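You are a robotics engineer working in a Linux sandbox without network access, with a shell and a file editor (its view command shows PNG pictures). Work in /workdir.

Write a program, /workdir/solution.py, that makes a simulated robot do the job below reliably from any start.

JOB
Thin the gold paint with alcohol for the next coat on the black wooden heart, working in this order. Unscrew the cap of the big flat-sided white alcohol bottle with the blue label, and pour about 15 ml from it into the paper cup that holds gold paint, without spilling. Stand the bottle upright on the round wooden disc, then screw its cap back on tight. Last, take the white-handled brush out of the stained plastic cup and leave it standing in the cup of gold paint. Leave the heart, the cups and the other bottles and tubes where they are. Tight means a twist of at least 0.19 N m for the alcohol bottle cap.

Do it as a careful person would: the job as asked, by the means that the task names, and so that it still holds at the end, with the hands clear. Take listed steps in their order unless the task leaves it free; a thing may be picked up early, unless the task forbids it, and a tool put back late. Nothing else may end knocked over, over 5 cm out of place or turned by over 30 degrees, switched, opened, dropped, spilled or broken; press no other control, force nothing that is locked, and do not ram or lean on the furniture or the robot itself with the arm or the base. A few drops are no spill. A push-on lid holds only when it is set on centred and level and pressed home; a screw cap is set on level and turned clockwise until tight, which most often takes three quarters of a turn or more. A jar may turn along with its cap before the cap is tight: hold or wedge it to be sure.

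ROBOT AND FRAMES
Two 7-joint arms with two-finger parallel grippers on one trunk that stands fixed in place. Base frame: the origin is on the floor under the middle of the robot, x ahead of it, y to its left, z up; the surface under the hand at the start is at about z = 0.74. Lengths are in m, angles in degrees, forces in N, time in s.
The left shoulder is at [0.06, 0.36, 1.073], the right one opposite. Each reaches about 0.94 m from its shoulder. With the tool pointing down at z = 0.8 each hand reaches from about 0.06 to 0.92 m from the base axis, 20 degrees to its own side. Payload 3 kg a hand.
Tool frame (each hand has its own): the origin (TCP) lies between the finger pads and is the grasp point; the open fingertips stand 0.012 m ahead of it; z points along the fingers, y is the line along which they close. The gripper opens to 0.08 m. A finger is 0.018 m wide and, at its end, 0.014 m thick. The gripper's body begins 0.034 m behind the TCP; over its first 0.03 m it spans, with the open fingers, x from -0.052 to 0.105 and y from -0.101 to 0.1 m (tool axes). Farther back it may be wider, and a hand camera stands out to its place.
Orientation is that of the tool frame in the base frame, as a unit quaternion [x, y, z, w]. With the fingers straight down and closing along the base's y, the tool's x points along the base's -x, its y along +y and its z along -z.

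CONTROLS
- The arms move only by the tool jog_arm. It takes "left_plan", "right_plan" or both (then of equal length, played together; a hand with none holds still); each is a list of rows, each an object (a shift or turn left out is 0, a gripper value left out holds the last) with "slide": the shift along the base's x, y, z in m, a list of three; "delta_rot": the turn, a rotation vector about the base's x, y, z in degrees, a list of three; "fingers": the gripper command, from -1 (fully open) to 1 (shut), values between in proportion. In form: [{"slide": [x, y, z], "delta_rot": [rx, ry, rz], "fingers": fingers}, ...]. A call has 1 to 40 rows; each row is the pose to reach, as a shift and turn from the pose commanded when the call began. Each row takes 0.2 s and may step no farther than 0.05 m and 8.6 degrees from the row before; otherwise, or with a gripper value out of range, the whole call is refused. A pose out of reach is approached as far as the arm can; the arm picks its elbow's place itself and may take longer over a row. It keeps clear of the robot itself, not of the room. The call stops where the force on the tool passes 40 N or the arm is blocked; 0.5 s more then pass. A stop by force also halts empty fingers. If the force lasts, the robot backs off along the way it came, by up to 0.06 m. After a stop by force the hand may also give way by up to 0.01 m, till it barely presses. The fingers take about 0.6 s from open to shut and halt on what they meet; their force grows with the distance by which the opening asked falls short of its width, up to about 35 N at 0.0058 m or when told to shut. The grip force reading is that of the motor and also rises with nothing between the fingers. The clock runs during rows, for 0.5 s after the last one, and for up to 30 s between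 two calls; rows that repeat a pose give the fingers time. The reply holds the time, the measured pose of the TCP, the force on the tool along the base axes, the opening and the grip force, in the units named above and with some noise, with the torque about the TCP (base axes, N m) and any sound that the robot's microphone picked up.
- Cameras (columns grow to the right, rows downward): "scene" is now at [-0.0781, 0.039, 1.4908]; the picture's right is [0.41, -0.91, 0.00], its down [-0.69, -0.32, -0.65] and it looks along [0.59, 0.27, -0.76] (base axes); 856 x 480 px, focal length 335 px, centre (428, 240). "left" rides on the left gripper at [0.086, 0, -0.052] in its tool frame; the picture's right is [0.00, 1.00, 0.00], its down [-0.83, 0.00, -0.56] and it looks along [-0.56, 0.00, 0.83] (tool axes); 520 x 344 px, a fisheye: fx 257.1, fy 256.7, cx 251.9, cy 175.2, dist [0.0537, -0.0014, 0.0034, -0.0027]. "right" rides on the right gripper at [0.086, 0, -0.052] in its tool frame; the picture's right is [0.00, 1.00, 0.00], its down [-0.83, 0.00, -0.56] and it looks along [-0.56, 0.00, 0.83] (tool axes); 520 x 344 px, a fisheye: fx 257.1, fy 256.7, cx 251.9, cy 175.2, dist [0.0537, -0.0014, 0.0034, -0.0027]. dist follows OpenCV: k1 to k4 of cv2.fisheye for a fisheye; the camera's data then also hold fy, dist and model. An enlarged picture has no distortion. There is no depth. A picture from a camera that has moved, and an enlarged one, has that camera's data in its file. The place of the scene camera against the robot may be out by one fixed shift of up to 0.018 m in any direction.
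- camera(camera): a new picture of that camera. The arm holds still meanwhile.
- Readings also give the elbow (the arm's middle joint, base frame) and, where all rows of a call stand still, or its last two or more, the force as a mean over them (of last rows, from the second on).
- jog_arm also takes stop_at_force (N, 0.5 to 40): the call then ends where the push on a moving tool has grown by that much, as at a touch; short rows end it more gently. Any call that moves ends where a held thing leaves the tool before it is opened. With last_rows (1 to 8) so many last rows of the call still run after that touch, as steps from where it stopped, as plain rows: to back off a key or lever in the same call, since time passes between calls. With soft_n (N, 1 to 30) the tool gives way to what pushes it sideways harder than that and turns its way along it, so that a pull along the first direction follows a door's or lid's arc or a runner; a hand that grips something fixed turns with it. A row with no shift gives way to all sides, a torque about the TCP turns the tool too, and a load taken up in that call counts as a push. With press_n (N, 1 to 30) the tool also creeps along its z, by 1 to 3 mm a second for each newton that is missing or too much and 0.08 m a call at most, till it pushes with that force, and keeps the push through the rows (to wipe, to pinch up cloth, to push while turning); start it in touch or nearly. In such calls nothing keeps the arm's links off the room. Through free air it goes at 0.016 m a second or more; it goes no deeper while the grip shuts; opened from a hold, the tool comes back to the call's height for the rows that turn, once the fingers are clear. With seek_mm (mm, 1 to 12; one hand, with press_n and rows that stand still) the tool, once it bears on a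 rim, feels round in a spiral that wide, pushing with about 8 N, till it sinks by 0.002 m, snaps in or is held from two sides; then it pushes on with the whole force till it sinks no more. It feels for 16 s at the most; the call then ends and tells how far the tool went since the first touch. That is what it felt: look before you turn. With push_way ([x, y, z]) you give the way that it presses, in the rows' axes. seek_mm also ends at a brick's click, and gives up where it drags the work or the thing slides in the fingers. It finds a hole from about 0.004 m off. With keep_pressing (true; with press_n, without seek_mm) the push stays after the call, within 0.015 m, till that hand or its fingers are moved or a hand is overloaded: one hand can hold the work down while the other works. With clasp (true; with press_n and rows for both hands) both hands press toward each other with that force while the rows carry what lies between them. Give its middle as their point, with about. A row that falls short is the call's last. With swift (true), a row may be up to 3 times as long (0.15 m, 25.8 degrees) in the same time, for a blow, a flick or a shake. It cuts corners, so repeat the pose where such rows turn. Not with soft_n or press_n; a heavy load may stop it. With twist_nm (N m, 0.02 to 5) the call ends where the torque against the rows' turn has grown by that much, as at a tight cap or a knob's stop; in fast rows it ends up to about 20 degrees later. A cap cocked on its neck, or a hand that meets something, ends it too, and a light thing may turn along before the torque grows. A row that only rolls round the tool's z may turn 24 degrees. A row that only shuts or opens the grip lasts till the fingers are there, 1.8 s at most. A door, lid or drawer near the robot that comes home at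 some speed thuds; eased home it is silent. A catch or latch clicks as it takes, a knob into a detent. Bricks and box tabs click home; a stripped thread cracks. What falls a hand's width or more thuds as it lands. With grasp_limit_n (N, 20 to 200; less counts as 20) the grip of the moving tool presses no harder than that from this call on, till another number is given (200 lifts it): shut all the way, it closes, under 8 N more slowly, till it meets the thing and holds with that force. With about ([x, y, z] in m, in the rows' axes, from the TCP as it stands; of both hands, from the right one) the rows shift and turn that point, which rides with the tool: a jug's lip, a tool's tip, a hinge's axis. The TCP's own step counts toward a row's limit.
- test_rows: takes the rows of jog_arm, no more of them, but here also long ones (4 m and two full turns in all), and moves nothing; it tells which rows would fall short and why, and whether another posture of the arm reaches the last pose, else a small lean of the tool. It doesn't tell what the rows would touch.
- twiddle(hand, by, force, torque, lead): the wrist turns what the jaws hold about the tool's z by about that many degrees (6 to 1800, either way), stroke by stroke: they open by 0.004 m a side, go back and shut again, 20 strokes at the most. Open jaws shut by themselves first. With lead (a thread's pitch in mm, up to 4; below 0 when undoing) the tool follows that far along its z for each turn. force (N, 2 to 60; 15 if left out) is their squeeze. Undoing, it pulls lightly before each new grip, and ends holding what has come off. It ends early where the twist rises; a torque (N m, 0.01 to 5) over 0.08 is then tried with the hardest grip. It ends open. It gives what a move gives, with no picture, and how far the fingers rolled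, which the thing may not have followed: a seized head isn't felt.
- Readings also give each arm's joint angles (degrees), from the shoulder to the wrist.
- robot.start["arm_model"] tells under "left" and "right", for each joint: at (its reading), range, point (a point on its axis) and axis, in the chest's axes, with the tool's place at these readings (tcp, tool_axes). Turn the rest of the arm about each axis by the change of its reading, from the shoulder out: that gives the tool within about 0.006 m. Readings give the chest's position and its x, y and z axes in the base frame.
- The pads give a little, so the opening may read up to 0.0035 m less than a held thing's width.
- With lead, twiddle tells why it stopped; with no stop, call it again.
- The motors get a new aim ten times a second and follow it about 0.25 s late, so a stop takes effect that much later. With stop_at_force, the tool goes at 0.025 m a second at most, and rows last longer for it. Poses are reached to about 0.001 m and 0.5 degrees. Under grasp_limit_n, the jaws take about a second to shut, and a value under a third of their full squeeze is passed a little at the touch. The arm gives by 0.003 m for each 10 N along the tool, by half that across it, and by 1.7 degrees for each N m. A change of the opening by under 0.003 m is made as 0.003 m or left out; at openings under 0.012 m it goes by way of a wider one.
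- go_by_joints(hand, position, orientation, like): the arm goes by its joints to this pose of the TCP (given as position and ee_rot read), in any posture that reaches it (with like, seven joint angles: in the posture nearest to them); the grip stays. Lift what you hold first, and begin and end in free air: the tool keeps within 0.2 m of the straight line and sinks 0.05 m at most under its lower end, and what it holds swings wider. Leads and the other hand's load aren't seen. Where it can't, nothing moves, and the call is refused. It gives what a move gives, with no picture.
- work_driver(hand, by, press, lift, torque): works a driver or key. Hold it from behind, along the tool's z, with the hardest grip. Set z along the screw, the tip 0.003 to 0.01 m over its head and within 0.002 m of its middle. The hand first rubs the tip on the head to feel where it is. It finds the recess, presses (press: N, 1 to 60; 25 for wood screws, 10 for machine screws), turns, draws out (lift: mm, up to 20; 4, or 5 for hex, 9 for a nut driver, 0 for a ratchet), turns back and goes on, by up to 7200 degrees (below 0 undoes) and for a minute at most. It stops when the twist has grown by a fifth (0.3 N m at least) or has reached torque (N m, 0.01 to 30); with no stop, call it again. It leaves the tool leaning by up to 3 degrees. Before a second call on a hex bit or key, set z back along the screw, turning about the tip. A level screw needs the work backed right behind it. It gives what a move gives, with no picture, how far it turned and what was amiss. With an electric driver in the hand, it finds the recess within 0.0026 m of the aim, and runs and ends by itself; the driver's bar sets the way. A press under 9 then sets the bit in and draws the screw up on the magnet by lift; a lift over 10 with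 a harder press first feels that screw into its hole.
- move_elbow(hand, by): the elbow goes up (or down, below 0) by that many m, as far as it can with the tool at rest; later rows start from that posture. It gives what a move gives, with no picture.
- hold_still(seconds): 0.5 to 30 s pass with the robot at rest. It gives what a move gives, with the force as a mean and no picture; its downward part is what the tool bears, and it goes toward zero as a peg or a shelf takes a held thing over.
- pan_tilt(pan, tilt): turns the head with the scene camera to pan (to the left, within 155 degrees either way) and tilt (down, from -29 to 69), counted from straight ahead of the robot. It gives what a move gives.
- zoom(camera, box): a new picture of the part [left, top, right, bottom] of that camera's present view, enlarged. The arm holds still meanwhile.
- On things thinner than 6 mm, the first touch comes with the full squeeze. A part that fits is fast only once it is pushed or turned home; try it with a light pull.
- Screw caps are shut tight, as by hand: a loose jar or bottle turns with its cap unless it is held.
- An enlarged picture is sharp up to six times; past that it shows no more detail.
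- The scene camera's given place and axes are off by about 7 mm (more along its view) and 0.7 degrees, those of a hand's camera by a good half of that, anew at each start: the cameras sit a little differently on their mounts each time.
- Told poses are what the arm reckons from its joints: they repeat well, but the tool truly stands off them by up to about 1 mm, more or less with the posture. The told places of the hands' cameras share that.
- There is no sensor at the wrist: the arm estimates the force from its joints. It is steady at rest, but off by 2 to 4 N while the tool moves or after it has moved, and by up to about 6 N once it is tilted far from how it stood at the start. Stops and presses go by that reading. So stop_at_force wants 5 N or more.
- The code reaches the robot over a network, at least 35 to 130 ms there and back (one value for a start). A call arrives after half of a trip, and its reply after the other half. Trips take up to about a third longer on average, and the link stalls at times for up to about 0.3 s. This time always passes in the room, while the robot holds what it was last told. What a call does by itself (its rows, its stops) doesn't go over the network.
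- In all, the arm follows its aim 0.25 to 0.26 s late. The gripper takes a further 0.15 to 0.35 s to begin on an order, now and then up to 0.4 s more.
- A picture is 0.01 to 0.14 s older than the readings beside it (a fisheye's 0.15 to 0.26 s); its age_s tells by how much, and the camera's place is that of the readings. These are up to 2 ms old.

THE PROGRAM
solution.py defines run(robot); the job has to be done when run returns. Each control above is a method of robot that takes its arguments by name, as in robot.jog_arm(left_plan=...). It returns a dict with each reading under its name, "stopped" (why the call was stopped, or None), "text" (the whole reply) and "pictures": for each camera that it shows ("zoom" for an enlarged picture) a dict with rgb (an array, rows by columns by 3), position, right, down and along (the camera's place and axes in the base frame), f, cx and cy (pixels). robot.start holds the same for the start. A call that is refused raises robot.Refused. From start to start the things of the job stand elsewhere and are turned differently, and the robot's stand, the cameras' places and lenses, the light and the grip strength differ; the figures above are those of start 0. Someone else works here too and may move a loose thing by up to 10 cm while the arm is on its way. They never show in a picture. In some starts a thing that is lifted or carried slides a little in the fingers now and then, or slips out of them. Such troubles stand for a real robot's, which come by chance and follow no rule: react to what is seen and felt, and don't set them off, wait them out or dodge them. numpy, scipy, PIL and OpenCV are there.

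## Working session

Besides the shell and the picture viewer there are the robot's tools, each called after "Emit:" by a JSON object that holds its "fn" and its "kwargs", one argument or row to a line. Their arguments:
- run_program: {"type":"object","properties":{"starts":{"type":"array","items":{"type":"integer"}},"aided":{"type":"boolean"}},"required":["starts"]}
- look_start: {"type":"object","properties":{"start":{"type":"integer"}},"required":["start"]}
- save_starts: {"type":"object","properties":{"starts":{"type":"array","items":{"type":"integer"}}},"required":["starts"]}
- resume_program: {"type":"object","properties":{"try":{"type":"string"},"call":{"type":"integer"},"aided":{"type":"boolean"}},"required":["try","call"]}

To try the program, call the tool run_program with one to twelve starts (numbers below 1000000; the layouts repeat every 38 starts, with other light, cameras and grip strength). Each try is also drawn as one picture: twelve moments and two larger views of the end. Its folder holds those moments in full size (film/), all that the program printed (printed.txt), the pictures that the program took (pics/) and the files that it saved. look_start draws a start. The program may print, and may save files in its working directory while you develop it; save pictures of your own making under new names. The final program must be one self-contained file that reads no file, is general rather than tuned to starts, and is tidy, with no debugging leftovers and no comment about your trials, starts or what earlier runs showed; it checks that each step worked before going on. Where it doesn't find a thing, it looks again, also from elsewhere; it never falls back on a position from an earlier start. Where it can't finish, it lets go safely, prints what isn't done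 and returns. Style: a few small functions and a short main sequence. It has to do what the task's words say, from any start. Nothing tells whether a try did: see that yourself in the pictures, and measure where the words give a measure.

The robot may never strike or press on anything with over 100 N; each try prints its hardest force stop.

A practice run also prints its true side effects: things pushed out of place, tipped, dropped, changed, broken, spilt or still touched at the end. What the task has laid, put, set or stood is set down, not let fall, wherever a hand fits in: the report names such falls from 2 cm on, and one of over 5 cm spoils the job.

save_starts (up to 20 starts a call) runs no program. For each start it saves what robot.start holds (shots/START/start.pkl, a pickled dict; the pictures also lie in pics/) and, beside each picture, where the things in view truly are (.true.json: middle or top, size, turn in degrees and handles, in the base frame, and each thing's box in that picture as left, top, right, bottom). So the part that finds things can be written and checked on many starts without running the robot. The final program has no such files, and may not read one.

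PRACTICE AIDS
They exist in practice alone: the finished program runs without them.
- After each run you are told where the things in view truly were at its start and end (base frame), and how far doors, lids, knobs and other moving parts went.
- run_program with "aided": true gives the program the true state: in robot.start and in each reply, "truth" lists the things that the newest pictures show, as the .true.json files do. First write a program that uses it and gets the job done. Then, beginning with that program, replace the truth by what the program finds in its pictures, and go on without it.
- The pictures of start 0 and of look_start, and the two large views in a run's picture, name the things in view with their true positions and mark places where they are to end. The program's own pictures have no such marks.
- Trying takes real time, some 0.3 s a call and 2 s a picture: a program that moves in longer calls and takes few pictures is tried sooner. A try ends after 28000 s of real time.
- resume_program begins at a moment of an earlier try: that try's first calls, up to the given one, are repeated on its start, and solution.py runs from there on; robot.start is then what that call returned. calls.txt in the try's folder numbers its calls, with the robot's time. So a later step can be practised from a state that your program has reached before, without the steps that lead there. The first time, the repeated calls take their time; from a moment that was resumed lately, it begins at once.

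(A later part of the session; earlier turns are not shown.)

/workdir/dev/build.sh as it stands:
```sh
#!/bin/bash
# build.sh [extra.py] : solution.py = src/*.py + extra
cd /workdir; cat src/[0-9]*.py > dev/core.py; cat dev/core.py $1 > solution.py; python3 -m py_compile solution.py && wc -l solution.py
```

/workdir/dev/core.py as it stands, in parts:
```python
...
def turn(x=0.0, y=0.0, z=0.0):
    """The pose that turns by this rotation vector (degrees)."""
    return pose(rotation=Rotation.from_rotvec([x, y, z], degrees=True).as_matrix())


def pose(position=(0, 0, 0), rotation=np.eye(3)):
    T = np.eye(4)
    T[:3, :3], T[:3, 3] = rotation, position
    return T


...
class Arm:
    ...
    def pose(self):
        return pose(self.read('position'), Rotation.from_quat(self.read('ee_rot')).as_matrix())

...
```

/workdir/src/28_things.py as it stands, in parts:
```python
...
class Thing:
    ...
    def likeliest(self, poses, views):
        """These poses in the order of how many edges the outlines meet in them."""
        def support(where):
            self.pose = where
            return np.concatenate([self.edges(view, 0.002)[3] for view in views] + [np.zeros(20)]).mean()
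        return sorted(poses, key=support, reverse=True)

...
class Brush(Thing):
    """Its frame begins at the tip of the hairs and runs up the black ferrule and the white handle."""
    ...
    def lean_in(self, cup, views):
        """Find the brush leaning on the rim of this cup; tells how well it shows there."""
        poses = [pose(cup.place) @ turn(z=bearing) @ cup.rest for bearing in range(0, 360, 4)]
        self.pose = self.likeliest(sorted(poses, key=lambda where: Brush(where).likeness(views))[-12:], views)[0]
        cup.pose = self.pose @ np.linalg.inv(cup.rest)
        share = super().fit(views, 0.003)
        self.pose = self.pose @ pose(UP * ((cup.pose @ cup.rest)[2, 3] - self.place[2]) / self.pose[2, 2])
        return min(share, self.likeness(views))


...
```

```bash
cd /workdir; cat src/70_close.py src/80_brush.py src/90_main.py; cat dev/x_run.py; cat dev/t_b.py; ls runs | tail -20; ls dev
```

```text
# ---------------------------------------------------------------- capping

TIGHT = 0.3       # N m
ASIDE = np.vstack([np.zeros(3), ring(0.0012, count=6), ring(0.0024, count=11)])


def capping_plan(arms, bottle, cap):
    """The arm that screws the cap on, its pitch, and how the other one steadies the bottle (None: it can't).

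    A cap that lies out of such an arm's reach is first passed on to it."""
    users = cappers(arms, bottle, bottle.pose)
    for _ in range(3):
        able = [user for user in users if bottle.capped or picking(*user, cap, cap.place[None])[0]]
        for arm, pitch in able:
            team = best_team([arm.other], bottle, [pitch])
            if team:
                return arm, pitch, team
        if able:
            return *able[0], None
        helpers = itertools.product([users[0][0], users[0][0].other] if users else [], PITCHES)
        helper = next((helper for helper in helpers if picking(*helper, cap, cap.place[None])[0]), None)
        if helper:
            pick_cap(*helper, cap)
            lay_down(helper[0], cap, users)
    raise Trouble('no hand reaches both the cap and the bottle')


def pick_cap(arm, pitch, cap):
    paths = from_above(cap_grips([pitch]))
    arm.grip(0.05)
    i = approach(arm, cap, paths, need=0.006, seeds=40)
    arm.move(*cap.pose @ paths[i], speed=0.05)
    grasp(arm, cap, CAP_WIDTH)
    arm.grasp[1, 3] = 0       # the jaws have centred it
    arm.room.things.remove(cap)
    lift(arm, 0.06)


def set_cap_on(arm, bottle, cap, arc):
    """Lower the held cap over the neck; where it lands on the neck's rim, try again a little aside."""
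    if slid(arm, arm.look(cap)[1]):
        raise Trouble('the cap has slid in the fingers')
    seat = bottle.pose @ arc[2]
    seat[:2, 3] += (bottle.top - (seat @ arm.grasp)[:3, 3])[:2]
    arm.move(raised(seat, 0.03), raised(seat, 0.018), speed=0.03)
    for aside in ASIDE:
        arm.move(pose(aside + 0.016 * UP) @ seat, speed=0.02)
        arm.lower(0.018)
        if arm.pose[2, 3] < seat[2, 3] + 0.008:
            bottle.pose = pose((cap.place - bottle.top) * [1, 1, 0]) @ bottle.pose
            arm.held, bottle.capped = None, True
            return
        arm.move(raised(arm.pose, 0.005), speed=0.02)
    lift(arm, 0.04)
    raise Trouble('the cap does not go over the neck')


def turned_along(arm, bottle):
    """Look how far the bottle has turned clockwise since it was last seen."""
    before = bottle.pose
    bottle.examine(arm.look(bottle), bottle.place)
    return (20 - difference(before, bottle.pose)[1][2]) % 180 - 20


def screw_on(arm, bottle, arc):
    """Turn the cap stroke by stroke till it stalls twice running; tells how far it went on the bottle.

    A bottle that no hand steadies is pressed down from when it first turns along."""
    span, arc, seen = -difference(arc[2], arc[-2])[1][2], bottle.pose @ arc, Bottle(bottle.pose)
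    alone, pressed, total, stalls = arm.other.held is not bottle, False, 0, 0
    for _ in range(int(2 * THREAD / span)):
        twist(arm, bottle, -span, pressed, spin=15, twist_nm=TIGHT)
        stroke = np.clip(-difference(arc[2], arm.pose)[1][2], 0, span)
        arm.grip(CAP_GAP)
        gain = stroke - (turned_along(arm, seen) if alone else 0)
        total, stalls = total + gain, stalls + 1 if gain < 15 and pressed == alone else 0
        if stalls == 2:
            return total
        pressed = alone and (pressed or gain < span - 12)
        arm.move(*raised(arc[2 + int(4 * stroke / span):1:-1], 0.002), speed=0.05, spin=40)
    raise Trouble('the cap does not get tight')


def close_bottle(arms, bottle, cap, cup, disc):
    """Screw the cap back on, and see that the bottle then still stands on the disc."""
    if not disc.bears(bottle):
        stand_on_disc(arms, bottle, cup, disc)
    arm, pitch, team = capping_plan(arms, bottle, cap)
    if not bottle.capped:
        pick_cap(arm, pitch, cap)
    arc = steady(*team, bottle, [pitch]) if team else over_cap(arm, bottle, [pitch])
    fresh = not bottle.capped
    if fresh:
        set_cap_on(arm, bottle, cap, arc)
    else:
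        arm.grip(CAP_GAP)
        arm.move(*bottle.pose @ arc[:3], speed=0.05)
    if screw_on(arm, bottle, arc) < 200 and fresh:
        unscrew(arm, bottle, cap, arc)
        raise Trouble('the cap sat crooked')
    arm.move(raised(arm.pose, 0.04), speed=0.05)
    let_go(arm.other)
    unmoved(bottle, arm)
    arm.park()
    if not disc.bears(bottle):
        raise Trouble('the bottle has come off the disc')


# ---------------------------------------------------------------- the brush

BRUSH_WIDTH, BRUSH_GAP = 0.007, 0.034
BRUSH_GRIPS = np.array([turn(z=spin) @ pose(UP * 0.133) @ slant(pitch, False) for pitch in (90, 65, 40) for spin in range(0, 360, 30)])
HEADINGS, SPINS = standing(np.zeros(3), 30), standing(np.zeros(3), 60)


def leanings(cup):
    """Poses, in the cup's frame, in which a brush leans in it."""
    return (HEADINGS[:, None] @ cup.rest @ SPINS).reshape(-1, 4, 4)


def stand_brush(arm, brush, cup):
    """Stand the held brush in this cup, leaning on the rim."""
    places, cup.brush = leanings(cup), None
    i = approach(arm, cup, from_above(places @ np.linalg.inv(arm.grasp), (0.1, 0.03, 0)), True, opening=BRUSH_GAP, need=0.006)
    slid(arm, *arm.other.look(brush))
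    tool = cup.pose @ places[i] @ np.linalg.inv(arm.grasp)
    if arm.move(raised(tool, 0.09), speed=0.05) or arm.move(raised(tool, 0.015), speed=0.03):
        raise Trouble('the brush is stopped on its way into the cup')
    arm.lower(0.015)
    arm.release(BRUSH_GAP)
    cup.brush, cup.pose = brush, cup.pose @ HEADINGS[i // len(SPINS)]
    withdraw(arm)


def move_brush(arms, brush, tumbler, cup):
    """Take the brush out of the stained cup and stand it in the paint."""
    paths = np.stack([BRUSH_GRIPS @ pose(UP * -0.07), BRUSH_GRIPS], 1)
    paths = np.concatenate([paths, np.linalg.inv(tumbler.rest) @ raised(tumbler.rest @ paths[:, 1:], 0.1)], 1)
    arm, onward = best_carrier(arms, brush, BRUSH_GRIPS, paths, cup.pose @ leanings(cup), np.inf, BRUSH_GAP)
    if not cup.brush:
        arm.grip(BRUSH_GAP)
        i = approach(arm, tumbler, tumbler.rest @ paths, merits=onward, need=0.006, seeds=30, skip=[brush])
        arm.move(*brush.pose @ paths[i, :2], speed=0.05)
        grasp(arm, brush, BRUSH_WIDTH)
        lift(arm, 0.1)
        stand_brush(arm, brush, cup)
    unmoved(cup, arm.other)
    arm.other.park()


# ---------------------------------------------------------------- the job

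def let_go(arm):
    """Open the hand where it is, and take it out of the way."""
    arm.release(min(arm.read('opening') + 0.025, OPEN))
    if arm.clearance(arm.joints)[0] < 0.01:
        withdraw(arm)
    arm.park()


def tidy(arms, tumbler):
    """After trouble: free both hands, putting down what they carry and looking for what they have lost."""
    arms[0].call('hold_still', seconds=1)
    for arm in sorted(arms, key=lambda arm: arm.held is not None and arm.held.place[2]):
        thing = arm.held
        if thing is None or thing.place[2] < thing.floor + 0.003:
            let_go(arm)
        elif arm.read('opening') < 0.002:
            let_go(arm)
            thing.pose, thing.floor = pose([*thing.place[:2], TABLE]), TABLE
            search(tumbler if thing is tumbler.brush else thing, arm, [])
            arm.room.things += [thing] * (thing not in arm.room.things)
        elif isinstance(thing, Brush):
            stand_brush(arm, thing, tumbler)
        elif isinstance(thing, Cap):
            lay_down(arm, thing, [(arm, pitch) for pitch in PITCHES])
        else:
            put_away(arm, standing(arm.room.spots(0.06, [arm], [thing], 40)), min(arm.read('opening') + 0.025, OPEN))


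def attempt(step, arms, tumbler, tries=4):
    """Do a step, freeing the hands and beginning it again after trouble; tells whether it got done."""
    troubles = (Trouble, arms[0].robot.Refused)
    for tried in range(tries):
        try:
            if tried:
                tidy(arms, tumbler)
            step()
            return True
        except troubles as trouble:
            print(f'Trouble: {trouble}.')
    with contextlib.suppress(*troubles):
        tidy(arms, tumbler)
    return False


def run(robot):
    state, room = dict(robot.start), Room()
    arms = [Arm(robot, state, side, room) for side in ('right', 'left')]
    arms[0].other, arms[1].other = arms[::-1]
    bottle, cap, cup, disc, brush, tumbler = Bottle(), Cap(), Cup(), Disc(), Brush(), Tumbler()
    tumbler.brush = brush
    room.things = [bottle, cup, disc, tumbler, brush]
    steps = [('find the things', lambda: survey(arms, [bottle, cup, disc, tumbler])),
             ('unscrew the cap', lambda: open_bottle(arms, bottle, cap, cup, disc)),
             ('pour 15 ml into the gold paint', lambda: pour(arms, bottle, cup, disc)),
             ('stand the bottle on the disc', lambda: stand_on_disc(arms, bottle, cup, disc)),
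             ('screw the cap on', lambda: close_bottle(arms, bottle, cap, cup, disc)),
             ('stand the brush in the gold paint', lambda: move_brush(arms, brush, tumbler, cup))]
    for i, (_, step) in enumerate(steps):
        if not attempt(step, arms, tumbler):
            print('Not done:', '; '.join(name for name, _ in steps[i:]))
            return
    print('The job is done.')


# ---- development wrapper
import sys,time,pickle,glob,traceback; sys.path.insert(0,'/workdir/dev'); from harness import Logged
np.set_printoptions(precision=4,suppress=True,linewidth=160)
_run,_survey,_attempt,_content,_slid,_dose,_screw=run,survey,attempt,Cup.content,slid,dose,screw_on
G={}
def survey(arms,things):
    G['arms']=arms; room=arms[0].room
    for f in glob.glob('/workdir/dev/cache/*.pkl'):
        c=pickle.load(open(f,'rb'))
        if np.abs(np.array(c['key'])-G['key']).max()<0.0003:
            for a in arms: a.mount=c['mounts'][a.side]
            for t in room.things:
                if type(t).__name__ in c['poses']: t.pose=c['poses'][type(t).__name__]
            room.points,room.white,room.paper,room.known=c['points'].astype(float),c['white'],c['paper'],c['known']; room.set_height(c['height'])
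            t=things[3]; t.pose=pose(t.place)@turn(z=np.degrees(np.arctan2(*t.brush.pose[1::-1,2])))
            for a in arms: a.park()
            return
    _survey(arms,things)
    pickle.dump(dict(key=G['key'],mounts={a.side:a.mount for a in arms},poses={type(t).__name__:t.pose for t in room.things},points=room.points.astype(np.float32),white=room.white,paper=room.paper,known=room.known,height=room.height),open('survey.pkl','wb'))
def snap(tag):
    arms=G['arms']; n=G['robot'].n; room=arms[0].room
    things=G['things']
    pickle.dump(dict(state={k:v for k,v in arms[0].state.items() if k!='pictures'},key=G['key'],tag=tag,things=[dict(vars(t),brush=None) for t in things],inroom=[things.index(t) for t in room.things],
        held=[(None if a.held is None else things.index(a.held),a.grasp,a.mount) for a in arms],room=(room.points.astype(np.float32),room.white,room.paper,room.known,room.height)),open(f'snap_{tag}.pkl','wb'))
    print(f"[{tag} t={arms[0].state['clock']:.0f}]",end=' ',flush=True)
def attempt(step,arms,tumbler,tries=4):
    G['arms']=arms; k=G['k']=G.get('k',-1)+1
    if not k:
        f=sys._getframe(1).f_locals; G['things']=things=[f[n] for n in('bottle','cap','cup','disc','brush','tumbler')]
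        if G['snap']:
            s=G['snap']; room=arms[0].room; room.things=[things[i] for i in s['inroom']]; room.points,room.white,room.paper,room.known,h=s['room']
            for t,v in zip(things,s['things']): vars(t).update({a:b for a,b in v.items() if a!='brush'})
            room.set_height(h)
            for a,(i,g,m) in zip(arms,s['held']): a.held=None if i is None else things[i]; a.grasp=g; a.mount=m
    if G['snap'] and k<int(G['snap']['tag']) or k>LAST: return True
    if k: arms[0].call('hold_still',seconds=0.51); snap(k)
    def traced():
        try: step()
        except Trouble as e: print('<',*[f.name for f in traceback.extract_tb(e.__traceback__)][2:],f"t={arms[0].state['clock']:.0f}>",end=' '); raise
    return _attempt(traced,arms,tumbler,TRIES)
def content(s,v):
    r=_content(s,v); G.setdefault('ml',[]).append(r); return r
Cup.content=content
NAMES={'alcohol bottle':('alcohol bottle',0.083),'cap':('alcohol bottle cap',0.0075),'brush':('art brush',0.08)}
def slid(a,*v):
    th=a.held; name,z=NAMES[th.name]; before=th.pose.copy(); G['robot'].truth.pop(name,None); g0=a.grasp.copy()
    r=_slid(a,*v); t=G['robot'].truth.get(name)
    G.setdefault('slids',[]).append(dict(side=a.side,n=len(v),clock=a.state['clock'],before=before,after=th.pose,grasp=g0,name=th.name,truth=t)); pickle.dump(G['slids'],open('slids.pkl','wb'))
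    e=[0,0]
    if t: e=[np.linalg.norm(T[:3]@[0,0,z,1]-t['centre'])*1000 for T in(before,th.pose)]
    if r or e[0]>4: print(f"slid {th.name[:5]} {r*1000:.0f} t={a.state['clock']:.0f}"+(f" err {e[0]:.0f}>{e[1]:.0f} tilt {np.degrees(np.arccos(th.pose[2,2].clip(-1,1)))-t['tilt']:.0f};" if t else ';'),end=' ')
    return r
_update,_set_cap_on,_lower=Flow.update,set_cap_on,Arm.lower
def update(f,tilt,m):
    _update(f,tilt,m); G['tilt']=tilt
    if abs(m)>0.7: print(f"{tilt:.1f}:{m:.1f}/{DOSE-f.missing():.1f}",end=' ')
Flow.update=update
def dose(arm,bottle,cup,plan):
    print('dose',arm.side,plan[:2],end=' '); _dose(arm,bottle,cup,plan); print('paint',round(cup.paint,1),'h',round(np.interp(G['tilt'],TILTS,plan[2:]),3),end=' ')
def lower(a,d):
    G['low']=G.get('low',0)+1; return _lower(a,d)
Arm.lower=lower
def set_cap_on(arm,bottle,cap,arc):
    G['low']=0; b=bottle.place.copy(); _set_cap_on(arm,bottle,cap,arc)
    print('pecks',G['low'],'off(tool)',((bottle.place-b)@arm.pose[:3,:3]*1000).round(1),'z',round(1000*(arm.pose[2,3]-(bottle.pose@arc[2])[2,3]),1),end=' ')
def screw_on(arm,*a):
    r=_screw(arm,*a); print('screwed',round(r),'two' if arm.other.held else 'one',end=' '); return r
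LAST,TRIES=9,4
def run(robot):
    robot=G['robot']=Logged(robot); G['snap']=None
    if 'arm_model' not in robot.start:
        for f in glob.glob('/workdir/runs/*/snap_*.pkl'):
            s=pickle.load(open(f,'rb'))
            if s['state']['clock']==robot.start['clock'] and s['state']['left_position']==robot.start['left_position']: G['snap']=s
        robot.start=dict(G['snap']['state'],**robot.start); G['key']=G['snap']['key']
    else: G['key']=robot.start['pictures']['left']['position']
    _run(robot)
from t_snap import *
ims=[]
for run,t0,t1 in(('033_start112',1068,1215),('033_start103',1220,1245),('033_start88',1206,1235),('033_start77',1046,1075)):
    arms,things=restore(run,5); V,_=replay(run); tum=things[5]; T=all_things(int(run.split('start')[1]))['brush']
    for i,v in enumerate(V):
        if t0<v.state['clock']<t1 and 'zoom' in v.file:
            t=copy.deepcopy(tum); views=[V[i-1],v]; p=t.pose
            c=circles(views,t.circle[0],t.circle[1]+TABLE,t.place,0.04)
            ok=find(t,views,t.place,0.012)
            t2=copy.deepcopy(tum); s1=Thing.examine(t2,views,tum.place); s2=t2.brush.lean_in(t2,views)
            print(run,v.file[-12:],ok,np.round(c[1][:2],2),'slope',round(np.degrees(np.arcsin(unit(v.eye-tum.top)[2]))),round(s1,2),round(s2,2),round(t2.brush.likeness(views),2),difference(p,t2.pose)[1][2].round(),np.round((t2.brush.top-T.top)*1000))
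            ims.append(overlay(v,t2.brush,250,half=200))
mont(ims[:12],6,'/tmp/m.png')
026_start51
026_start55
026_start61
027_start55
028_start55
029_start47
030_start46
031_start51
032_start41
032_start47
032_start61
032_start64
032_start74
032_start75
033_start103
033_start112
033_start113
033_start77
033_start88
033_start98
__pycache__
build.sh
cache
core.py
fake.py
harness.py
kin.py
lg.py
lib.py
m0.png
m1.png
m2.png
mkcache.py
mont.py
recache.py
replay.py
sub.py
t_b.py
t_b2.py
t_brush.py
t_c.py
t_cal.py
t_d.py
t_det.py
t_far.py
t_far2.py
t_far3.py
t_find.py
t_fing.py
t_fing2.py
t_fit.py
t_h.py
t_in.py
t_l.py
t_lab.py
t_lip.py
t_lv.py
t_map.py
t_mem.py
t_o.py
t_own.py
t_p2.py
t_p3.py
t_p4.py
t_p5.py
t_p6.py
t_park.py
t_pf.py
t_plan.py
t_pp.py
t_pz.py
t_pz2.py
t_pz3.py
t_pz4.py
t_sd.py
t_sh.py
t_shape.py
t_shape2.py
t_sl.py
t_sl2.py
t_sl3.py
t_sl4.py
t_sl5.py
t_snap.py
t_st.py
t_tote.py
t_trunk.py
t_u.py
t_u2.py
t_v.py
t_w.py
t_w2.py
t_z.py
truth.py
util.py
world.npz
world.py
x_1.py
x_2.py
x_3.py
x_4.py
x_5.py
x_6.py
x_7.py
x_calm.py
x_common.py
x_hand.py
x_run.py
x_survey.py
x_true.py
```

```bash
cd /workdir; cat dev/t_snap.py dev/t_v.py dev/t_mem.py dev/lg.py; cat /tmp/py; ls runs; du -sh runs; df -h /workdir | tail -1
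```

```text
from t_v import *
import fake
def restore(run,tag,upto=None):
    """arms (on a kinematic fake) and things at snapshot tag, with the robot's state after log entry upto"""
    n=int(run.split('start')[-1]); s=pickle.load(open(f'/workdir/runs/{run}/snap_{tag}.pkl','rb')); robot=fake.Fake(n%38)
    robot.st.update(s['state'])
    if upto is not None:
        for e in [json.loads(l) for l in open(f'/workdir/runs/{run}/log.jsonl')][:upto]: robot.st.update({k:v for k,v in e['r'].items() if k!='refused'})
    state=dict(robot.st); room=Room(); arms=[Arm(robot,state,side,room) for side in('right','left')]; arms[0].other,arms[1].other=arms[::-1]
    brush=Brush(); things=[Bottle(),Cap(),Cup(),Disc(),brush,Tumbler()]; things[5].brush=brush
    room.things=[things[i] for i in s['inroom']]; room.points,room.white,room.paper,room.known,h=s['room']
    for t,v in zip(things,s['things']): vars(t).update({a:b for a,b in v.items() if a!='brush'})
    room.set_height(h)
    for a,(i,g,m) in zip(arms,s['held']): a.held=None if i is None else things[i]; a.grasp=g; a.mount=m
    return arms,things
if __name__=='__main__':
    arms,things=restore('024_start55',5,506)
    things[4].pose=things[2].pose@things[2].rest
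    for a in arms:
        print(a.side,a.joints,a.pose[:3,3],a.clearance(np.array([a.joints,PARKED])),[a.route(PARKED) is not None for _ in range(3)])
from world import *
def replay(d):
    d='/workdir/runs/'+d; V,arms=views(d); n=int(d.split('start')[-1]); f=f'/workdir/dev/cache/{n}.pkl'
    if os.path.exists(f):
        c=pickle.load(open(f,'rb'))
        for a in arms: a.mount=c['mounts'][a.side]
    return V,arms
def yaw(T): return round(np.degrees(np.arctan2(T[1,0],T[0,0])),1)
if __name__=='__main__':
  V,arms=replay('017_start51'); ims=[]
  for v in V[3:]:
    b=Bottle(pose([0.4193,-0.4067,0.74])@turn(z=-118)); b.capped=False; p=b.place.copy()
    c=circles([v],*(b.circle[0],b.circle[1]+TABLE),b.place,0.03)
    ok=find(b,[v],b.place,0.012); print(v.file[-14:],ok,((b.place-p)*1000).round(1),yaw(b.pose),c[1][:2],c[2][:1],round(b.fit([v],0.001),2),end=' | ')
    k=Cap(pose([0.24,-0.1445,0.74])); p=k.place.copy(); c=circles([v],k.circle[0],k.circle[1]+TABLE,k.place,0.03)
    ok=find(k,[v],k.place,0.012); print(ok,((k.place-p)*1000).round(1),c[1][:2],c[2][:1])
    ims+=[overlay(v,b,260),overlay(v,k,260,half=25)]
  mont(ims[:12],6,'/tmp/m.png')
from world import *
import resource,time
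m=lambda s:print(f'[{s}',resource.getrusage(0).ru_maxrss//1024,'MB',round(time.process_time()),'s]',end=' ',flush=True)
for d in sys.argv[1:]:
    n=int(d.split('start')[-1]); room=Room(); m('room'); V,arms=views('/workdir/runs/'+d,room,last=55); m('views')
    V=[v for i,v in enumerate(V) if i not in(0,28)]; st=[V[i:i+3] for i in range(0,54,3)]
    calibrate([s[0] for s in st],arms[::-1]); m('cal')
    T=all_things(n); brush=Brush(); things=dict(bottle=Bottle(),cup=Cup(),disc=Disc(),tumbler=Tumbler()); things['tumbler'].brush=brush
    for k,t in things.items(): print(k,find(t,[v for s in st for v in s[:2]],np.array([0.62,0,0]),0.64),((t.place-T[k].place)*1000).round(1)[:2],end=' ')
    print('brush',((brush.top-T['brush'].top)*1000).round(1),end=' '); m('find'); room.things=[*things.values(),brush]; room.survey(st); m('map'); print(room.sides)
import sys,json,numpy as np
d=sys.argv[1]; a=int(sys.argv[2]) if len(sys.argv)>2 else 0; b=int(sys.argv[3]) if len(sys.argv)>3 else 9999
L=[json.loads(l) for l in open(f'/workdir/runs/{d}/log.jsonl')]
if a<0: a+=len(L)
for i,e in list(enumerate(L))[a:b]:
    r,k=e['r'],e['args']
    if 'clock' not in r: print(i,e['name'],k.get('camera',''),r.get('refused','')[:100]); continue
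    s='left' if 'left_plan' in k or k.get('hand')=='left' else 'right' if 'right_plan' in k or k.get('hand')=='right' else None
    if not s: print(i,e['name'],r['clock']); continue
    o={x:y for x,y in k.items() if x not in('left_plan','right_plan','position','orientation','like','hand')}
    pl=k.get(s+'_plan'); last=f"{len(pl)}r "+' '.join(f'{x[0]}={np.round(y,3)}' for x,y in pl[-1].items()) if pl else ''
    print(i,e['name'][:6],s[0],r['clock'],r[s+'_position'],'F',r[s+'_wrist_force'],'T',r[s+'_ft_torque'],'o',r[s+'_opening'],last,o or '',(r.get('stopped') or '')[:110])
#!/bin/bash
cd /workdir/dev; PYTHONPATH=$PYTHONPATH:/workdir/dev exec python3 "$@"
003_start5
004_start13
005_start13
006_start13
007_start13
008_start13
009_start13
010_start13
011_start0
011_start23
011_start3
011_start31
012_start38
012_start41
012_start43
012_start46
012_start47
012_start51
012_start55
012_start61
012_start64
012_start69
012_start74
012_start75
013_start13
014_start51
015_start51
016_start51
017_start51
017_start55
018_start43
018_start51
019_start43
019_start51
019_start55
020_start51
021_start51
022_start43
022_start46
022_start51
022_start55
023_start55
024_start38
024_start43
024_start46
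024_start51
024_start55
024_start69
025_start51
026_start43
026_start46
026_start47
026_start51
026_start55
026_start61
027_start55
028_start55
029_start47
030_start46
031_start51
032_start41
032_start47
032_start61
032_start64
032_start74
032_start75
033_start103
033_start112
033_start113
033_start77
033_start88
033_start98
2.3G	runs
/dev/vda        252G  4.0G   78G   5% /
```

```bash
cd /workdir; cat dev/t_b2.py; cat dev/t_pz4.py; cat dev/t_w2.py; cat dev/t_plan.py; cat dev/harness.py; cat runs/033_start112/printed.txt
```

```text
from world import *
def near(views,place): return sorted(views,key=lambda v:np.linalg.norm(v.eye-place)+1*(v.sample(v.clear,place[None,None])[0,0]<0.5))[:6]
for d in sys.argv[1:]:
    V,arms=cached(d); n=int(d.split('start')[-1]); T=all_things(n); b=T['brush']; U=near(V[::3],T['tumbler'].place+0.06*UP); b.fit(U,0.003)
    z=np.arange(0.02,0.17,0.006); C=np.median([v.sample(v.balanced(),apply(b.pose,z[:,None]*UP)[None])[0] for v in U],0)
    if d==sys.argv[1]: print(' '.join(f'{x*1000:4.0f}' for x in z))
    print(' '.join(f'{x:4.2f}' for x in C.min(1)))
from t_pz import *
ims=[]
for r in sys.argv[1:]:
    cup,L=levels(r); print(r,[round(c,1) for v,c in L])
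    for v,c in [L[0]]+L[-7:]:
        im=(255*(show(v)/255)**0.75).astype(np.uint8); im=cv2.resize(im[40:-40,40:-40],(190,190),interpolation=cv2.INTER_AREA)
        cv2.putText(im,f"{r[-2:]} {v.state['clock']:.0f} {c:.1f}",(5,20),0,0.6,(0,0,255),2); ims.append(im)
mont(ims,8,'/tmp/m.png')
from t_snap import *
import time
arms,things=restore('032_start41',2); bottle,cap,cup,disc=things[:4]
for k in range(2):
    t=time.time(); arm,hold=choose_pourer(arms,bottle,cup,disc); plans,ways,merits,v=watched_tippings(arm,np.linalg.inv(hold),bottle,cup); i=merits.argmax()
    print(arm.side,hold[:3,3],plans[i].round(3),np.isfinite(merits).sum(),v[i][0].max(),(arm.other.forward(v[i][1][v[i][0].argmax()])[0]@CAMERA)[0,:3,3]-cup.top,time.time()-t)
from world import *
import fake,core,time
def setup(n):
    room,T=synthetic(n); T['tumbler'].brush=T['brush']; T['cap']=Cap()
    robot=fake.Fake(n%38); state=dict(robot.start)
    R,L=arms=[Arm(robot,state,s,room) for s in('right','left')]; L.other,R.other=R,L
    if n>37:
        c=pickle.load(open(f'/workdir/dev/cache/{n}.pkl','rb'))
        room.points,room.white,room.paper,room.known=c['points'].astype(float),c['white'],c['paper'],c['known']; room.set_height(c['height'])
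    return robot,room,T,arms
core.unmoved=lambda t,a:True
core.grasp=lambda arm,t,w:(arm.grip(w),arm.hold(t),True)[2]
core.Arm.lower=lambda s,d:(s.move(raised(s.pose,-(d-0.01))),True)[1]
core.Arm.picture=lambda s:None
core.Thing.fit=lambda s,*a,**k:1
_grip=core.Arm.grip
core.Arm.grip=lambda s,o,**k:_grip(s,o or 0.029)
_travel=core.Arm.travel
def travel(s,scores,ways):
    try: return _travel(s,scores,ways)
    except Trouble:
        print('   travel failed',s.side,'finite',np.isfinite(scores).sum(),'of',len(scores),'best',scores.max(),'own gap',s.clearance(s.joints).round(3),'goal gap',s.clearance(ways[ranked(scores,3),0]).round(3) if np.isfinite(scores).any() else '',s.joints.round(),ways[scores.argmax(),0].round(),s.pose[:3,3].round(2)); raise
core.Arm.travel=travel
core.Arm.look=lambda s,t:None
core.slid=lambda a,v:0
def why(arm,paths,**how):
    s,w=arm.postures(paths,need=-0.05,seeds=20,**how); print('  why',np.isfinite(s).sum())
    for i in ranked(s,3):
        g=arm.clearance(w[i],exact=True,**how); k=g.argmin(); c,r=arm.balls(w[i,k],how.get('opening'),how.get('load')); c=c[0]
        d=arm.room.distance(c,[*how.get('skip',()),arm.held])-r; d[:2]=1; j=d.argmin(); o=ball_distance(c,np.vstack([arm.other.column,arm.other.bulk()]))-r
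        print('   ',round(s[i],2),'step',k,g.round(3),w[i,k].round(),'room ball',j,c[j].round(3),d[j].round(3),'other',o.min().round(3),'table',(c[:,2]-r-TABLE)[:39].min().round(3))
import json,time,numpy as np
class Logged:
    def __init__(s,robot):
        s._r=robot; s.n=0; s.start=robot.start; s.Refused=robot.Refused; s._f=open('log.jsonl','w'); s._t=time.time(); s.truth={}
        s._w('start',{},robot.start)
    def _w(s,name,k,r):
        for t in r.get('truth') or []: s.truth[t['name']]=t
        s._f.write(json.dumps({'name':name,'wall':round(time.time()-s._t,1),'args':k,'r':{a:b for a,b in r.items() if a not in('pictures','text')},'tail':r.get('text','').split('head pan')[-1][-300:]},default=lambda o:np.asarray(o).tolist())+'\n'); s._f.flush()
    def __getattr__(s,name):
        def f(**k):
            try: r=getattr(s._r,name)(**k)
            except s.Refused as e:
                print('  REFUSED',name,str(e)[:200]); s._w(name,k,{'refused':str(e)}); raise
            s._w(name,k,r)
            if r.get('stopped') and 'as much as was asked' not in r['stopped'] and 'amount asked' not in r['stopped']: print('  stopped:',name,r['stopped'][:150])
            return r
        return f
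[1 t=253] [2 t=440] slid alcoh 28 t=515 err 22>2 tilt 0; < pour over_cup check_hold t=515> Trouble: the bottle is sliding out of the fingers.
dose right [ 90. -60.] slid alcoh 4 t=714 err 1>4 tilt 1; 85.8:4.1/3.6 86.0:6.4/6.5 86.5:7.8/8.7 87.0:13.6/13.0 86.5:17.1/15.9 paint 12.1 h 0.179 [3 t=797] [4 t=842] pecks 5 off(tool) [-1.   0.6 -0.7] z 5.3 screwed 319 one [5 t=1068] < move_brush approach t=1190> Trouble: the stained cup with the brush does not stay in its place.
slid brush 8 t=1230 err 7>3 tilt -0; The job is done.
```

```bash
cd /workdir; python3 - <<'E'
import sys; sys.path.insert(0,'/tmp'); from sub import *
sub('28_things.py',"""        poses = [pose(cup.place) @ turn(z=bearing) @ cup.rest for bearing in range(0, 360, 4)]
        self.pose = self.likeliest(sorted(poses, key=lambda where: Brush(where).likeness(views))[-12:], views)[0]
""","""        poses = np.array([pose(cup.place) @ turn(z=bearing) @ cup.rest for bearing in range(0, 360, 4)])
        likeness = np.array([Brush(where).likeness(views) for where in poses])
        self.pose = self.likeliest(poses[likeness >= min(likeness.max(), 0.2)], views)[0]
""")
E
dev/build.sh dev/x_run.py; export OMP_NUM_THREADS=1; (/tmp/py t_b.py > /tmp/a.txt 2>&1 &) ; /tmp/py t_mem.py 033_start112 033_start103 033_start88 033_start77 2>&1 | cut -c1-400; cat /tmp/a.txt
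```

```text
1868 solution.py
[room 190 MB 1 s] [views 239 MB 3 s] [cal 384 MB 8 s] bottle True [-0.1  0. ] cup True [0.3 0.9] disc True [0.1 0.8] tumbler True [-0.2  0. ] brush [-1.2 -0.3 -0.1] [find 438 MB 27 s] [map 467 MB 36 s] {'left': np.float64(0.62), 'right': np.float64(0.85)}
[room 467 MB 37 s] [views 472 MB 39 s] [cal 535 MB 43 s] bottle True [0.6 0.7] cup True [ 0.8 -0.1] disc True [-0.3  0.6] tumbler True [0.5 0.6] brush [1.2 1.8 0.3] [find 535 MB 62 s] [map 551 MB 70 s] {'left': np.float64(0.85), 'right': np.float64(0.8293779458659516)}
[room 551 MB 72 s] [views 553 MB 73 s] [cal 553 MB 77 s] bottle True [ 0.4 -0.5] cup True [ 0.3 -0.5] disc True [ 0.5 -0.4] tumbler True [ 0.4 -0.7] brush [ 0.4 -1.8  1.4] [find 553 MB 96 s] [map 683 MB 130 s] {'left': np.float64(0.85), 'right': np.float64(0.7145129980787853)}
[room 683 MB 131 s] [views 683 MB 132 s] [cal 683 MB 137 s] bottle True [-0.5  0.4] cup True [0.1 0.2] disc True [ 0.1 -0.2] tumbler True [0.2 0.5] brush [ 0.3 -0.6  1.3] [find 683 MB 157 s] [map 705 MB 191 s] {'left': np.float64(0.7574605306647921), 'right': np.float64(0.85)}
033_start112 738_zoom.png False [0.58 0.23] slope 48 0.58 0.21 0.21 0.0 [-3. -0.  0.]
033_start112 761_zoom.png True [0.59 0.22] slope 48 0.57 0.17 0.17 8.0 [ 5. -0. -0.]
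033_start112 781_zoom.png False [0.6  0.22] slope 48 0.59 0.2 0.2 4.0 [ 1. -0.  0.]
033_start112 802_zoom.png False [0.58 0.22] slope 48 0.62 0.2 0.2 0.0 [-3. -0. -0.]
033_start112 828_zoom.png True [0.56 0.17] slope 59 0.6 0.46 0.46 0.0 [-2.  1.  1.]
033_start103 740_zoom.png True [0.54 0.22] slope 40 0.55 0.42 0.42 4.0 [-1. -1. -0.]
033_start88 733_zoom.png True [0.52 0.19] slope 53 0.45 0.63 0.93 0.0 [ 1.  0. -0.]
033_start77 666_zoom.png True [0.55 0.18] slope 52 0.49 0.67 0.84 0.0 [1. 0. 1.]
```

```bash
cd /workdir; python3 - <<'E'
import sys; sys.path.insert(0,'/tmp'); from sub import *
sub('28_things.py',"min(likeness.max(), 0.2)], views)[0]","min(likeness.max(), 0.12)], views)[0]")
sub('28_things.py',"return min(share, self.likeness(views))","return min(share, 2 * self.likeness(views))")
E
dev/build.sh dev/x_run.py; export OMP_NUM_THREADS=1; (/tmp/py t_b.py > /tmp/a.txt 2>&1 &) ; cat dev/t_sh.py dev/t_pz.py; python3 dev/lg.py 033_start112 0 | awk '$4>505 && $4<800' | cut -c1-200 | head -120; sleep 20; cat /tmp/a.txt
```

```text
1868 solution.py
from t_v import *
V,arms=replay(sys.argv[1]); V=[v for v in V if float(sys.argv[2])<=v.state['clock']<=float(sys.argv[3])][:12]
print([(v.file.split('/')[-1],v.state['clock']) for v in V]); mont([show(v) for v in V],4,'/tmp/m.png',0.75)
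from t_v import *
def levels(run):
    V,arms=replay(run); s=pickle.load(open(f'/workdir/runs/{run}/snap_3.pkl','rb')); cup=Cup(s['things'][2]['pose']); out=[]
    t0=pickle.load(open(f'/workdir/runs/{run}/snap_2.pkl','rb'))['state']['clock']
    for v in V:
        if v.lens is None and t0<v.state['clock']<s['state']['clock']:
            p=v.project(cup.top-0.01*UP)
            if np.linalg.norm(p-np.array(v.grey.shape[::-1])/2)<25 and abs(v.state[v.arm.other.side+'_opening']-0.05)<0.003:
                v.enlarged=lambda *a,v=v:v; out.append((v,cup.content(v)))
    return cup,out
if __name__=='__main__':
    cup,L=levels(sys.argv[1]); a,b=map(int,sys.argv[2:4]); ims=[]; print(len(L),[round(c,1) for v,c in L])
    for v,c in L[a:b]:
        im=(255*(show(v)/255)**0.75).astype(np.uint8); h,w=im.shape[:2]; im=im[h//6:-h//6,w//6:-w//6].copy()
        cv2.putText(im,f"{v.state['clock']:.0f} {c:.1f}",(5,25),0,0.9,(0,0,255),2); ims.append(im)
    mont(ims,6,'/tmp/m.png',250/ims[0].shape[1])
336 go_by_ l 507.8 [0.7, 0.2376, 1.1703] F [-1.8, -0.6, -2.3] T [-0.35, -0.06, 0.41] o 0.0796   
337 go_by_ l 509.9 [0.7571, -0.1683, 1.0098] F [0.5, 1.0, -2.7] T [-0.5, 0.12, 0.24] o 0.0796   
338 go_by_ l 511.5 [0.7546, -0.1788, 1.0046] F [0.4, 0.2, -2.7] T [-0.54, 0.04, 0.29] o 0.0796   
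348 jog_ar l 519.1 [0.7548, -0.1786, 1.0048] F [0.3, 0.1, -2.9] T [-0.54, 0.05, 0.29] o 0.0796 1r f=-1.0  
349 go_by_ l 521.4 [0.7051, 0.3043, 1.1585] F [0.7, -2.1, -1.3] T [-0.07, 0.15, 0.27] o 0.0796   
350 go_by_ l 523.8 [0.3352, 0.5812, 1.2208] F [1.1, -1.4, -1.1] T [-0.01, 0.25, -0.03] o 0.0796   
351 go_by_ l 524.6 [0.3262, 0.5831, 1.2217] F [1.0, -1.7, -1.9] T [0.06, 0.17, 0.01] o 0.0796   
352 go_by_ r 529.0 [0.8415, -0.4575, 0.9658] F [-2.2, -0.5, -3.0] T [0.09, -0.22, 0.01] o 0.05   
353 go_by_ r 530.6 [0.8639, -0.4453, 1.0228] F [-0.9, -2.2, -1.8] T [0.35, 0.05, 0.18] o 0.05   
354 go_by_ r 532.1 [0.8825, -0.4491, 1.0202] F [-3.1, -0.7, -3.5] T [0.2, -0.34, 0.02] o 0.05   
355 go_by_ r 534.2 [0.898, -0.3496, 0.9582] F [-1.2, -2.2, -1.9] T [0.29, -0.11, 0.26] o 0.05   
356 go_by_ r 535.2 [0.8962, -0.2768, 0.9326] F [-1.4, -1.3, -3.1] T [0.21, -0.28, 0.02] o 0.05   
357 go_by_ r 536.0 [0.8977, -0.2497, 0.9288] F [-2.0, -2.9, -3.6] T [0.33, -0.2, -0.07] o 0.05   
358 go_by_ r 537.0 [0.8967, -0.2216, 0.9247] F [-0.9, -1.5, -3.2] T [0.43, -0.18, 0.13] o 0.05   
359 go_by_ r 538.7 [0.8965, -0.1944, 0.9215] F [-1.3, -2.7, -2.3] T [0.21, -0.23, 0.1] o 0.05   
360 jog_ar r 539.9 [0.8974, -0.195, 0.9023] F [-0.3, -1.7, -0.2] T [-0.06, -0.12, 0.16] o 0.05 3r s=[ 0.   -0.   -0.02] d=[0.022 0.087 0.2  ]  
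361 jog_ar r 545.4 [0.8974, -0.1944, 0.8592] F [-0.3, -3.5, 1.8] T [0.26, 0.09, 0.18] o 0.05 28r s=[ 0.     0.    -0.055] d=[0. 0. 0.] {'stop_at_force': 6} stopped in row 25 (right hand): the force on
362 jog_ar r 546.7 [0.8974, -0.1948, 0.8592] F [0.3, -3.0, 1.8] T [0.26, 0.08, 0.17] o 0.05 6r s=[ 0.    -0.001 -0.012] d=[-0.211  0.055  0.017] {'stop_at_force': 6} stopped in row 4 (right hand): the
363 jog_ar r 547.9 [0.8973, -0.1947, 0.8591] F [-0.8, -2.1, 1.1] T [0.19, -0.01, 0.14] o 0.0752 1r f=-0.875  
364 jog_ar r 549.6 [0.8812, -0.2233, 0.9121] F [-1.4, -1.0, -0.3] T [0.32, -0.18, 0.11] o 0.0752 6r s=[-0.016 -0.028  0.053] d=[0. 0. 0.]  
365 go_by_ r 551.1 [0.8049, -0.4511, 1.0056] F [-0.3, 0.4, -0.3] T [0.16, -0.13, 0.09] o 0.0752   
366 go_by_ r 553.8 [0.5441, -0.599, 1.1333] F [0.2, 0.1, 0.5] T [0.04, 0.1, 0.1] o 0.0752   
367 go_by_ r 555.7 [0.3263, -0.5829, 1.2217] F [1.6, 0.5, -0.1] T [0.0, 0.2, -0.16] o 0.0752   
368 jog_ar r 569.6 [0.3259, -0.5836, 1.2217] F [1.9, 0.6, -0.2] T [0.01, 0.24, -0.13] o 0.0799 1r f=-1.0  
369 go_by_ r 573.3 [0.6262, -0.5072, 1.1748] F [-1.0, -2.6, 1.1] T [0.16, -0.24, 0.21] o 0.0799   
370 go_by_ r 575.2 [0.8329, -0.332, 0.9962] F [-0.8, -4.3, 1.0] T [0.28, -0.14, 0.16] o 0.0799   
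371 go_by_ r 577.2 [0.8695, -0.2413, 0.8788] F [-1.4, -2.6, 1.2] T [0.23, -0.04, 0.03] o 0.0799   
372 go_by_ l 579.6 [0.7267, 0.3963, 1.1403] F [-1.1, -1.3, -2.3] T [-0.12, -0.07, 0.14] o 0.0796   
373 go_by_ l 581.5 [0.8222, -0.0509, 1.0491] F [-1.0, 0.3, -3.0] T [-0.45, -0.07, 0.42] o 0.0796   
377 jog_ar r 585.8 [0.9, -0.1877, 0.843] F [-2.0, -2.8, 2.1] T [0.2, -0.19, 0.09] o 0.0799 7r s=[ 0.03   0.054 -0.035] d=[-0.091  0.025 -0.582]  
378 jog_ar r 587.5 [0.8994, -0.1876, 0.843] F [-1.2, -1.8, 2.4] T [0.2, -0.07, 0.06] o 0.0504 1r f=1.0  
379 jog_ar r 588.8 [0.8997, -0.1869, 0.8574] F [-3.0, -0.6, -3.5] T [0.26, -0.3, -0.16] o 0.0504 4r s=[0.    0.    0.015] d=[0. 0. 0.]  
380 jog_ar r 590.4 [0.8988, -0.1878, 0.9228] F [0.1, 0.7, -3.3] T [0.22, -0.03, 0.17] o 0.0504 5r s=[-0.    -0.001  0.066] d=[0.092 0.052 0.038]  
386 go_by_ l 597.4 [0.6567, 0.4566, 1.2447] F [-1.1, 0.2, -3.3] T [-0.18, -0.1, 0.2] o 0.0796   
387 go_by_ l 599.2 [0.3268, 0.5821, 1.2208] F [0.2, -1.3, 1.0] T [0.04, 0.13, 0.11] o 0.0796   
388 go_by_ r 612.7 [0.9233, -0.3443, 0.9827] F [-1.4, -1.2, -3.6] T [0.17, -0.21, -0.05] o 0.0504   
389 go_by_ r 614.3 [0.8958, -0.4201, 0.9787] F [1.2, -1.2, -5.3] T [0.34, -0.07, 0.33] o 0.0504   
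390 go_by_ r 615.7 [0.8538, -0.4642, 0.9439] F [-0.2, -2.0, -2.2] T [0.32, 0.06, 0.28] o 0.0504   
391 go_by_ r 616.8 [0.8237, -0.4898, 0.9189] F [-1.3, -1.5, -1.3] T [0.37, 0.0, 0.19] o 0.0504   
392 go_by_ l 618.9 [0.7228, 0.4185, 1.2193] F [-1.5, -0.6, -1.6] T [-0.25, -0.06, 0.29] o 0.0796   
393 go_by_ l 621.1 [0.7552, -0.1803, 1.0038] F [0.0, 1.2, -2.5] T [-0.59, 0.07, 0.35] o 0.0796   
405 jog_ar r 633.1 [0.8237, -0.4581, 0.9649] F [-1.2, -1.0, -2.2] T [0.2, 0.09, 0.07] o 0.0504 18r s=[0.    0.032 0.047] d=[-57.007  -0.062  -0.267]  
409 jog_ar r 638.5 [0.8242, -0.4581, 0.9695] F [0.4, -2.6, -3.1] T [0.33, 0.35, 0.0] o 0.0504 12r s=[0.001 0.    0.004] d=[-3.371  0.11   0.222]  
415 jog_ar r 649.4 [0.8243, -0.4581, 0.9715] F [2.1, 0.5, -0.4] T [0.38, 0.5, 0.01] o 0.0504 12r s=[-0.    -0.     0.002] d=[-2.034  0.105 -0.302]  
421 jog_ar r 661.1 [0.8251, -0.4585, 0.9737] F [2.2, -0.5, -1.2] T [0.48, 0.36, -0.22] o 0.0504 12r s=[ 0.    -0.     0.002] d=[-1.892  0.057  0.345]  
427 jog_ar r 672.4 [0.8241, -0.4585, 0.9765] F [1.0, 1.0, -3.1] T [0.15, 0.34, -0.16] o 0.0504 12r s=[-0.     0.     0.003] d=[-1.992  0.064 -0.29 ]  
433 jog_ar r 683.8 [0.8237, -0.458, 0.9789] F [1.7, -0.9, -3.0] T [0.38, 0.14, -0.09] o 0.0504 12r s=[ 0.    -0.     0.002] d=[-2.03  -0.215  0.165]  
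439 jog_ar r 695.2 [0.8243, -0.4593, 0.9803] F [2.1, 1.7, -2.5] T [0.14, 0.47, -0.21] o 0.0504 12r s=[-0.    -0.001  0.002] d=[-2.063e+00  1.000e-03  1.910e-01]  
445 jog_ar r 706.8 [0.8244, -0.4593, 0.9823] F [0.9, -0.4, -1.1] T [0.49, 0.52, -0.02] o 0.0504 12r s=[0.    0.    0.002] d=[-1.722  0.05  -0.242]  
451 jog_ar r 717.5 [0.8239, -0.4552, 0.9852] F [1.6, 1.2, -1.5] T [0.29, 0.51, -0.26] o 0.0504 11r s=[-0.001  0.003  0.002] d=[-1.039 -0.484  1.518]  
457 jog_ar r 729.0 [0.8236, -0.4569, 0.9854] F [2.2, 0.7, -2.4] T [0.18, 0.45, -0.27] o 0.0504 12r s=[ 0.    -0.001  0.001] d=[-1.897  0.003 -0.046]  
463 jog_ar r 739.9 [0.8238, -0.4559, 0.9877] F [1.3, 0.6, -1.0] T [0.3, 0.41, -0.12] o 0.0504 12r s=[0.    0.001 0.002] d=[-1.997  0.095 -0.08 ]  
469 jog_ar r 751.3 [0.8233, -0.4556, 0.9871] F [0.5, -0.2, -1.1] T [0.31, 0.47, 0.08] o 0.0504 11r s=[-0. -0.  0.] d=[-0.06   0.112  0.236]  
475 jog_ar r 762.6 [0.8239, -0.4557, 0.9879] F [-0.9, 1.6, -0.9] T [0.25, 0.45, 0.02] o 0.0504 11r s=[0.001 0.    0.   ] d=[-0.556 -0.172 -0.24 ]  
481 jog_ar r 773.4 [0.8242, -0.4549, 0.9882] F [1.2, 0.7, -2.9] T [0.34, 0.22, -0.09] o 0.0504 11r s=[0. 0. 0.] d=[-0.407 -0.145  0.187]  
487 jog_ar r 784.8 [0.8237, -0.4553, 0.9878] F [0.7, -0.3, -3.2] T [0.2, 0.34, 0.0] o 0.0504 11r s=[-0.    -0.001 -0.   ] d=[ 0.333  0.096 -0.351]  
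490 jog_ar r 795.8 [0.8238, -0.4912, 0.9208] F [0.1, -0.2, -2.3] T [0.23, 0.12, 0.33] o 0.0504 24r s=[ 0.    -0.035 -0.067] d=[ 7.8843e+01  2.7000e-02 -5.0000e-03]  
492 go_by_ l 799.1 [0.7118, 0.4027, 1.1423] F [-0.1, -1.2, -2.8] T [-0.23, -0.03, 0.16] o 0.0796   
```

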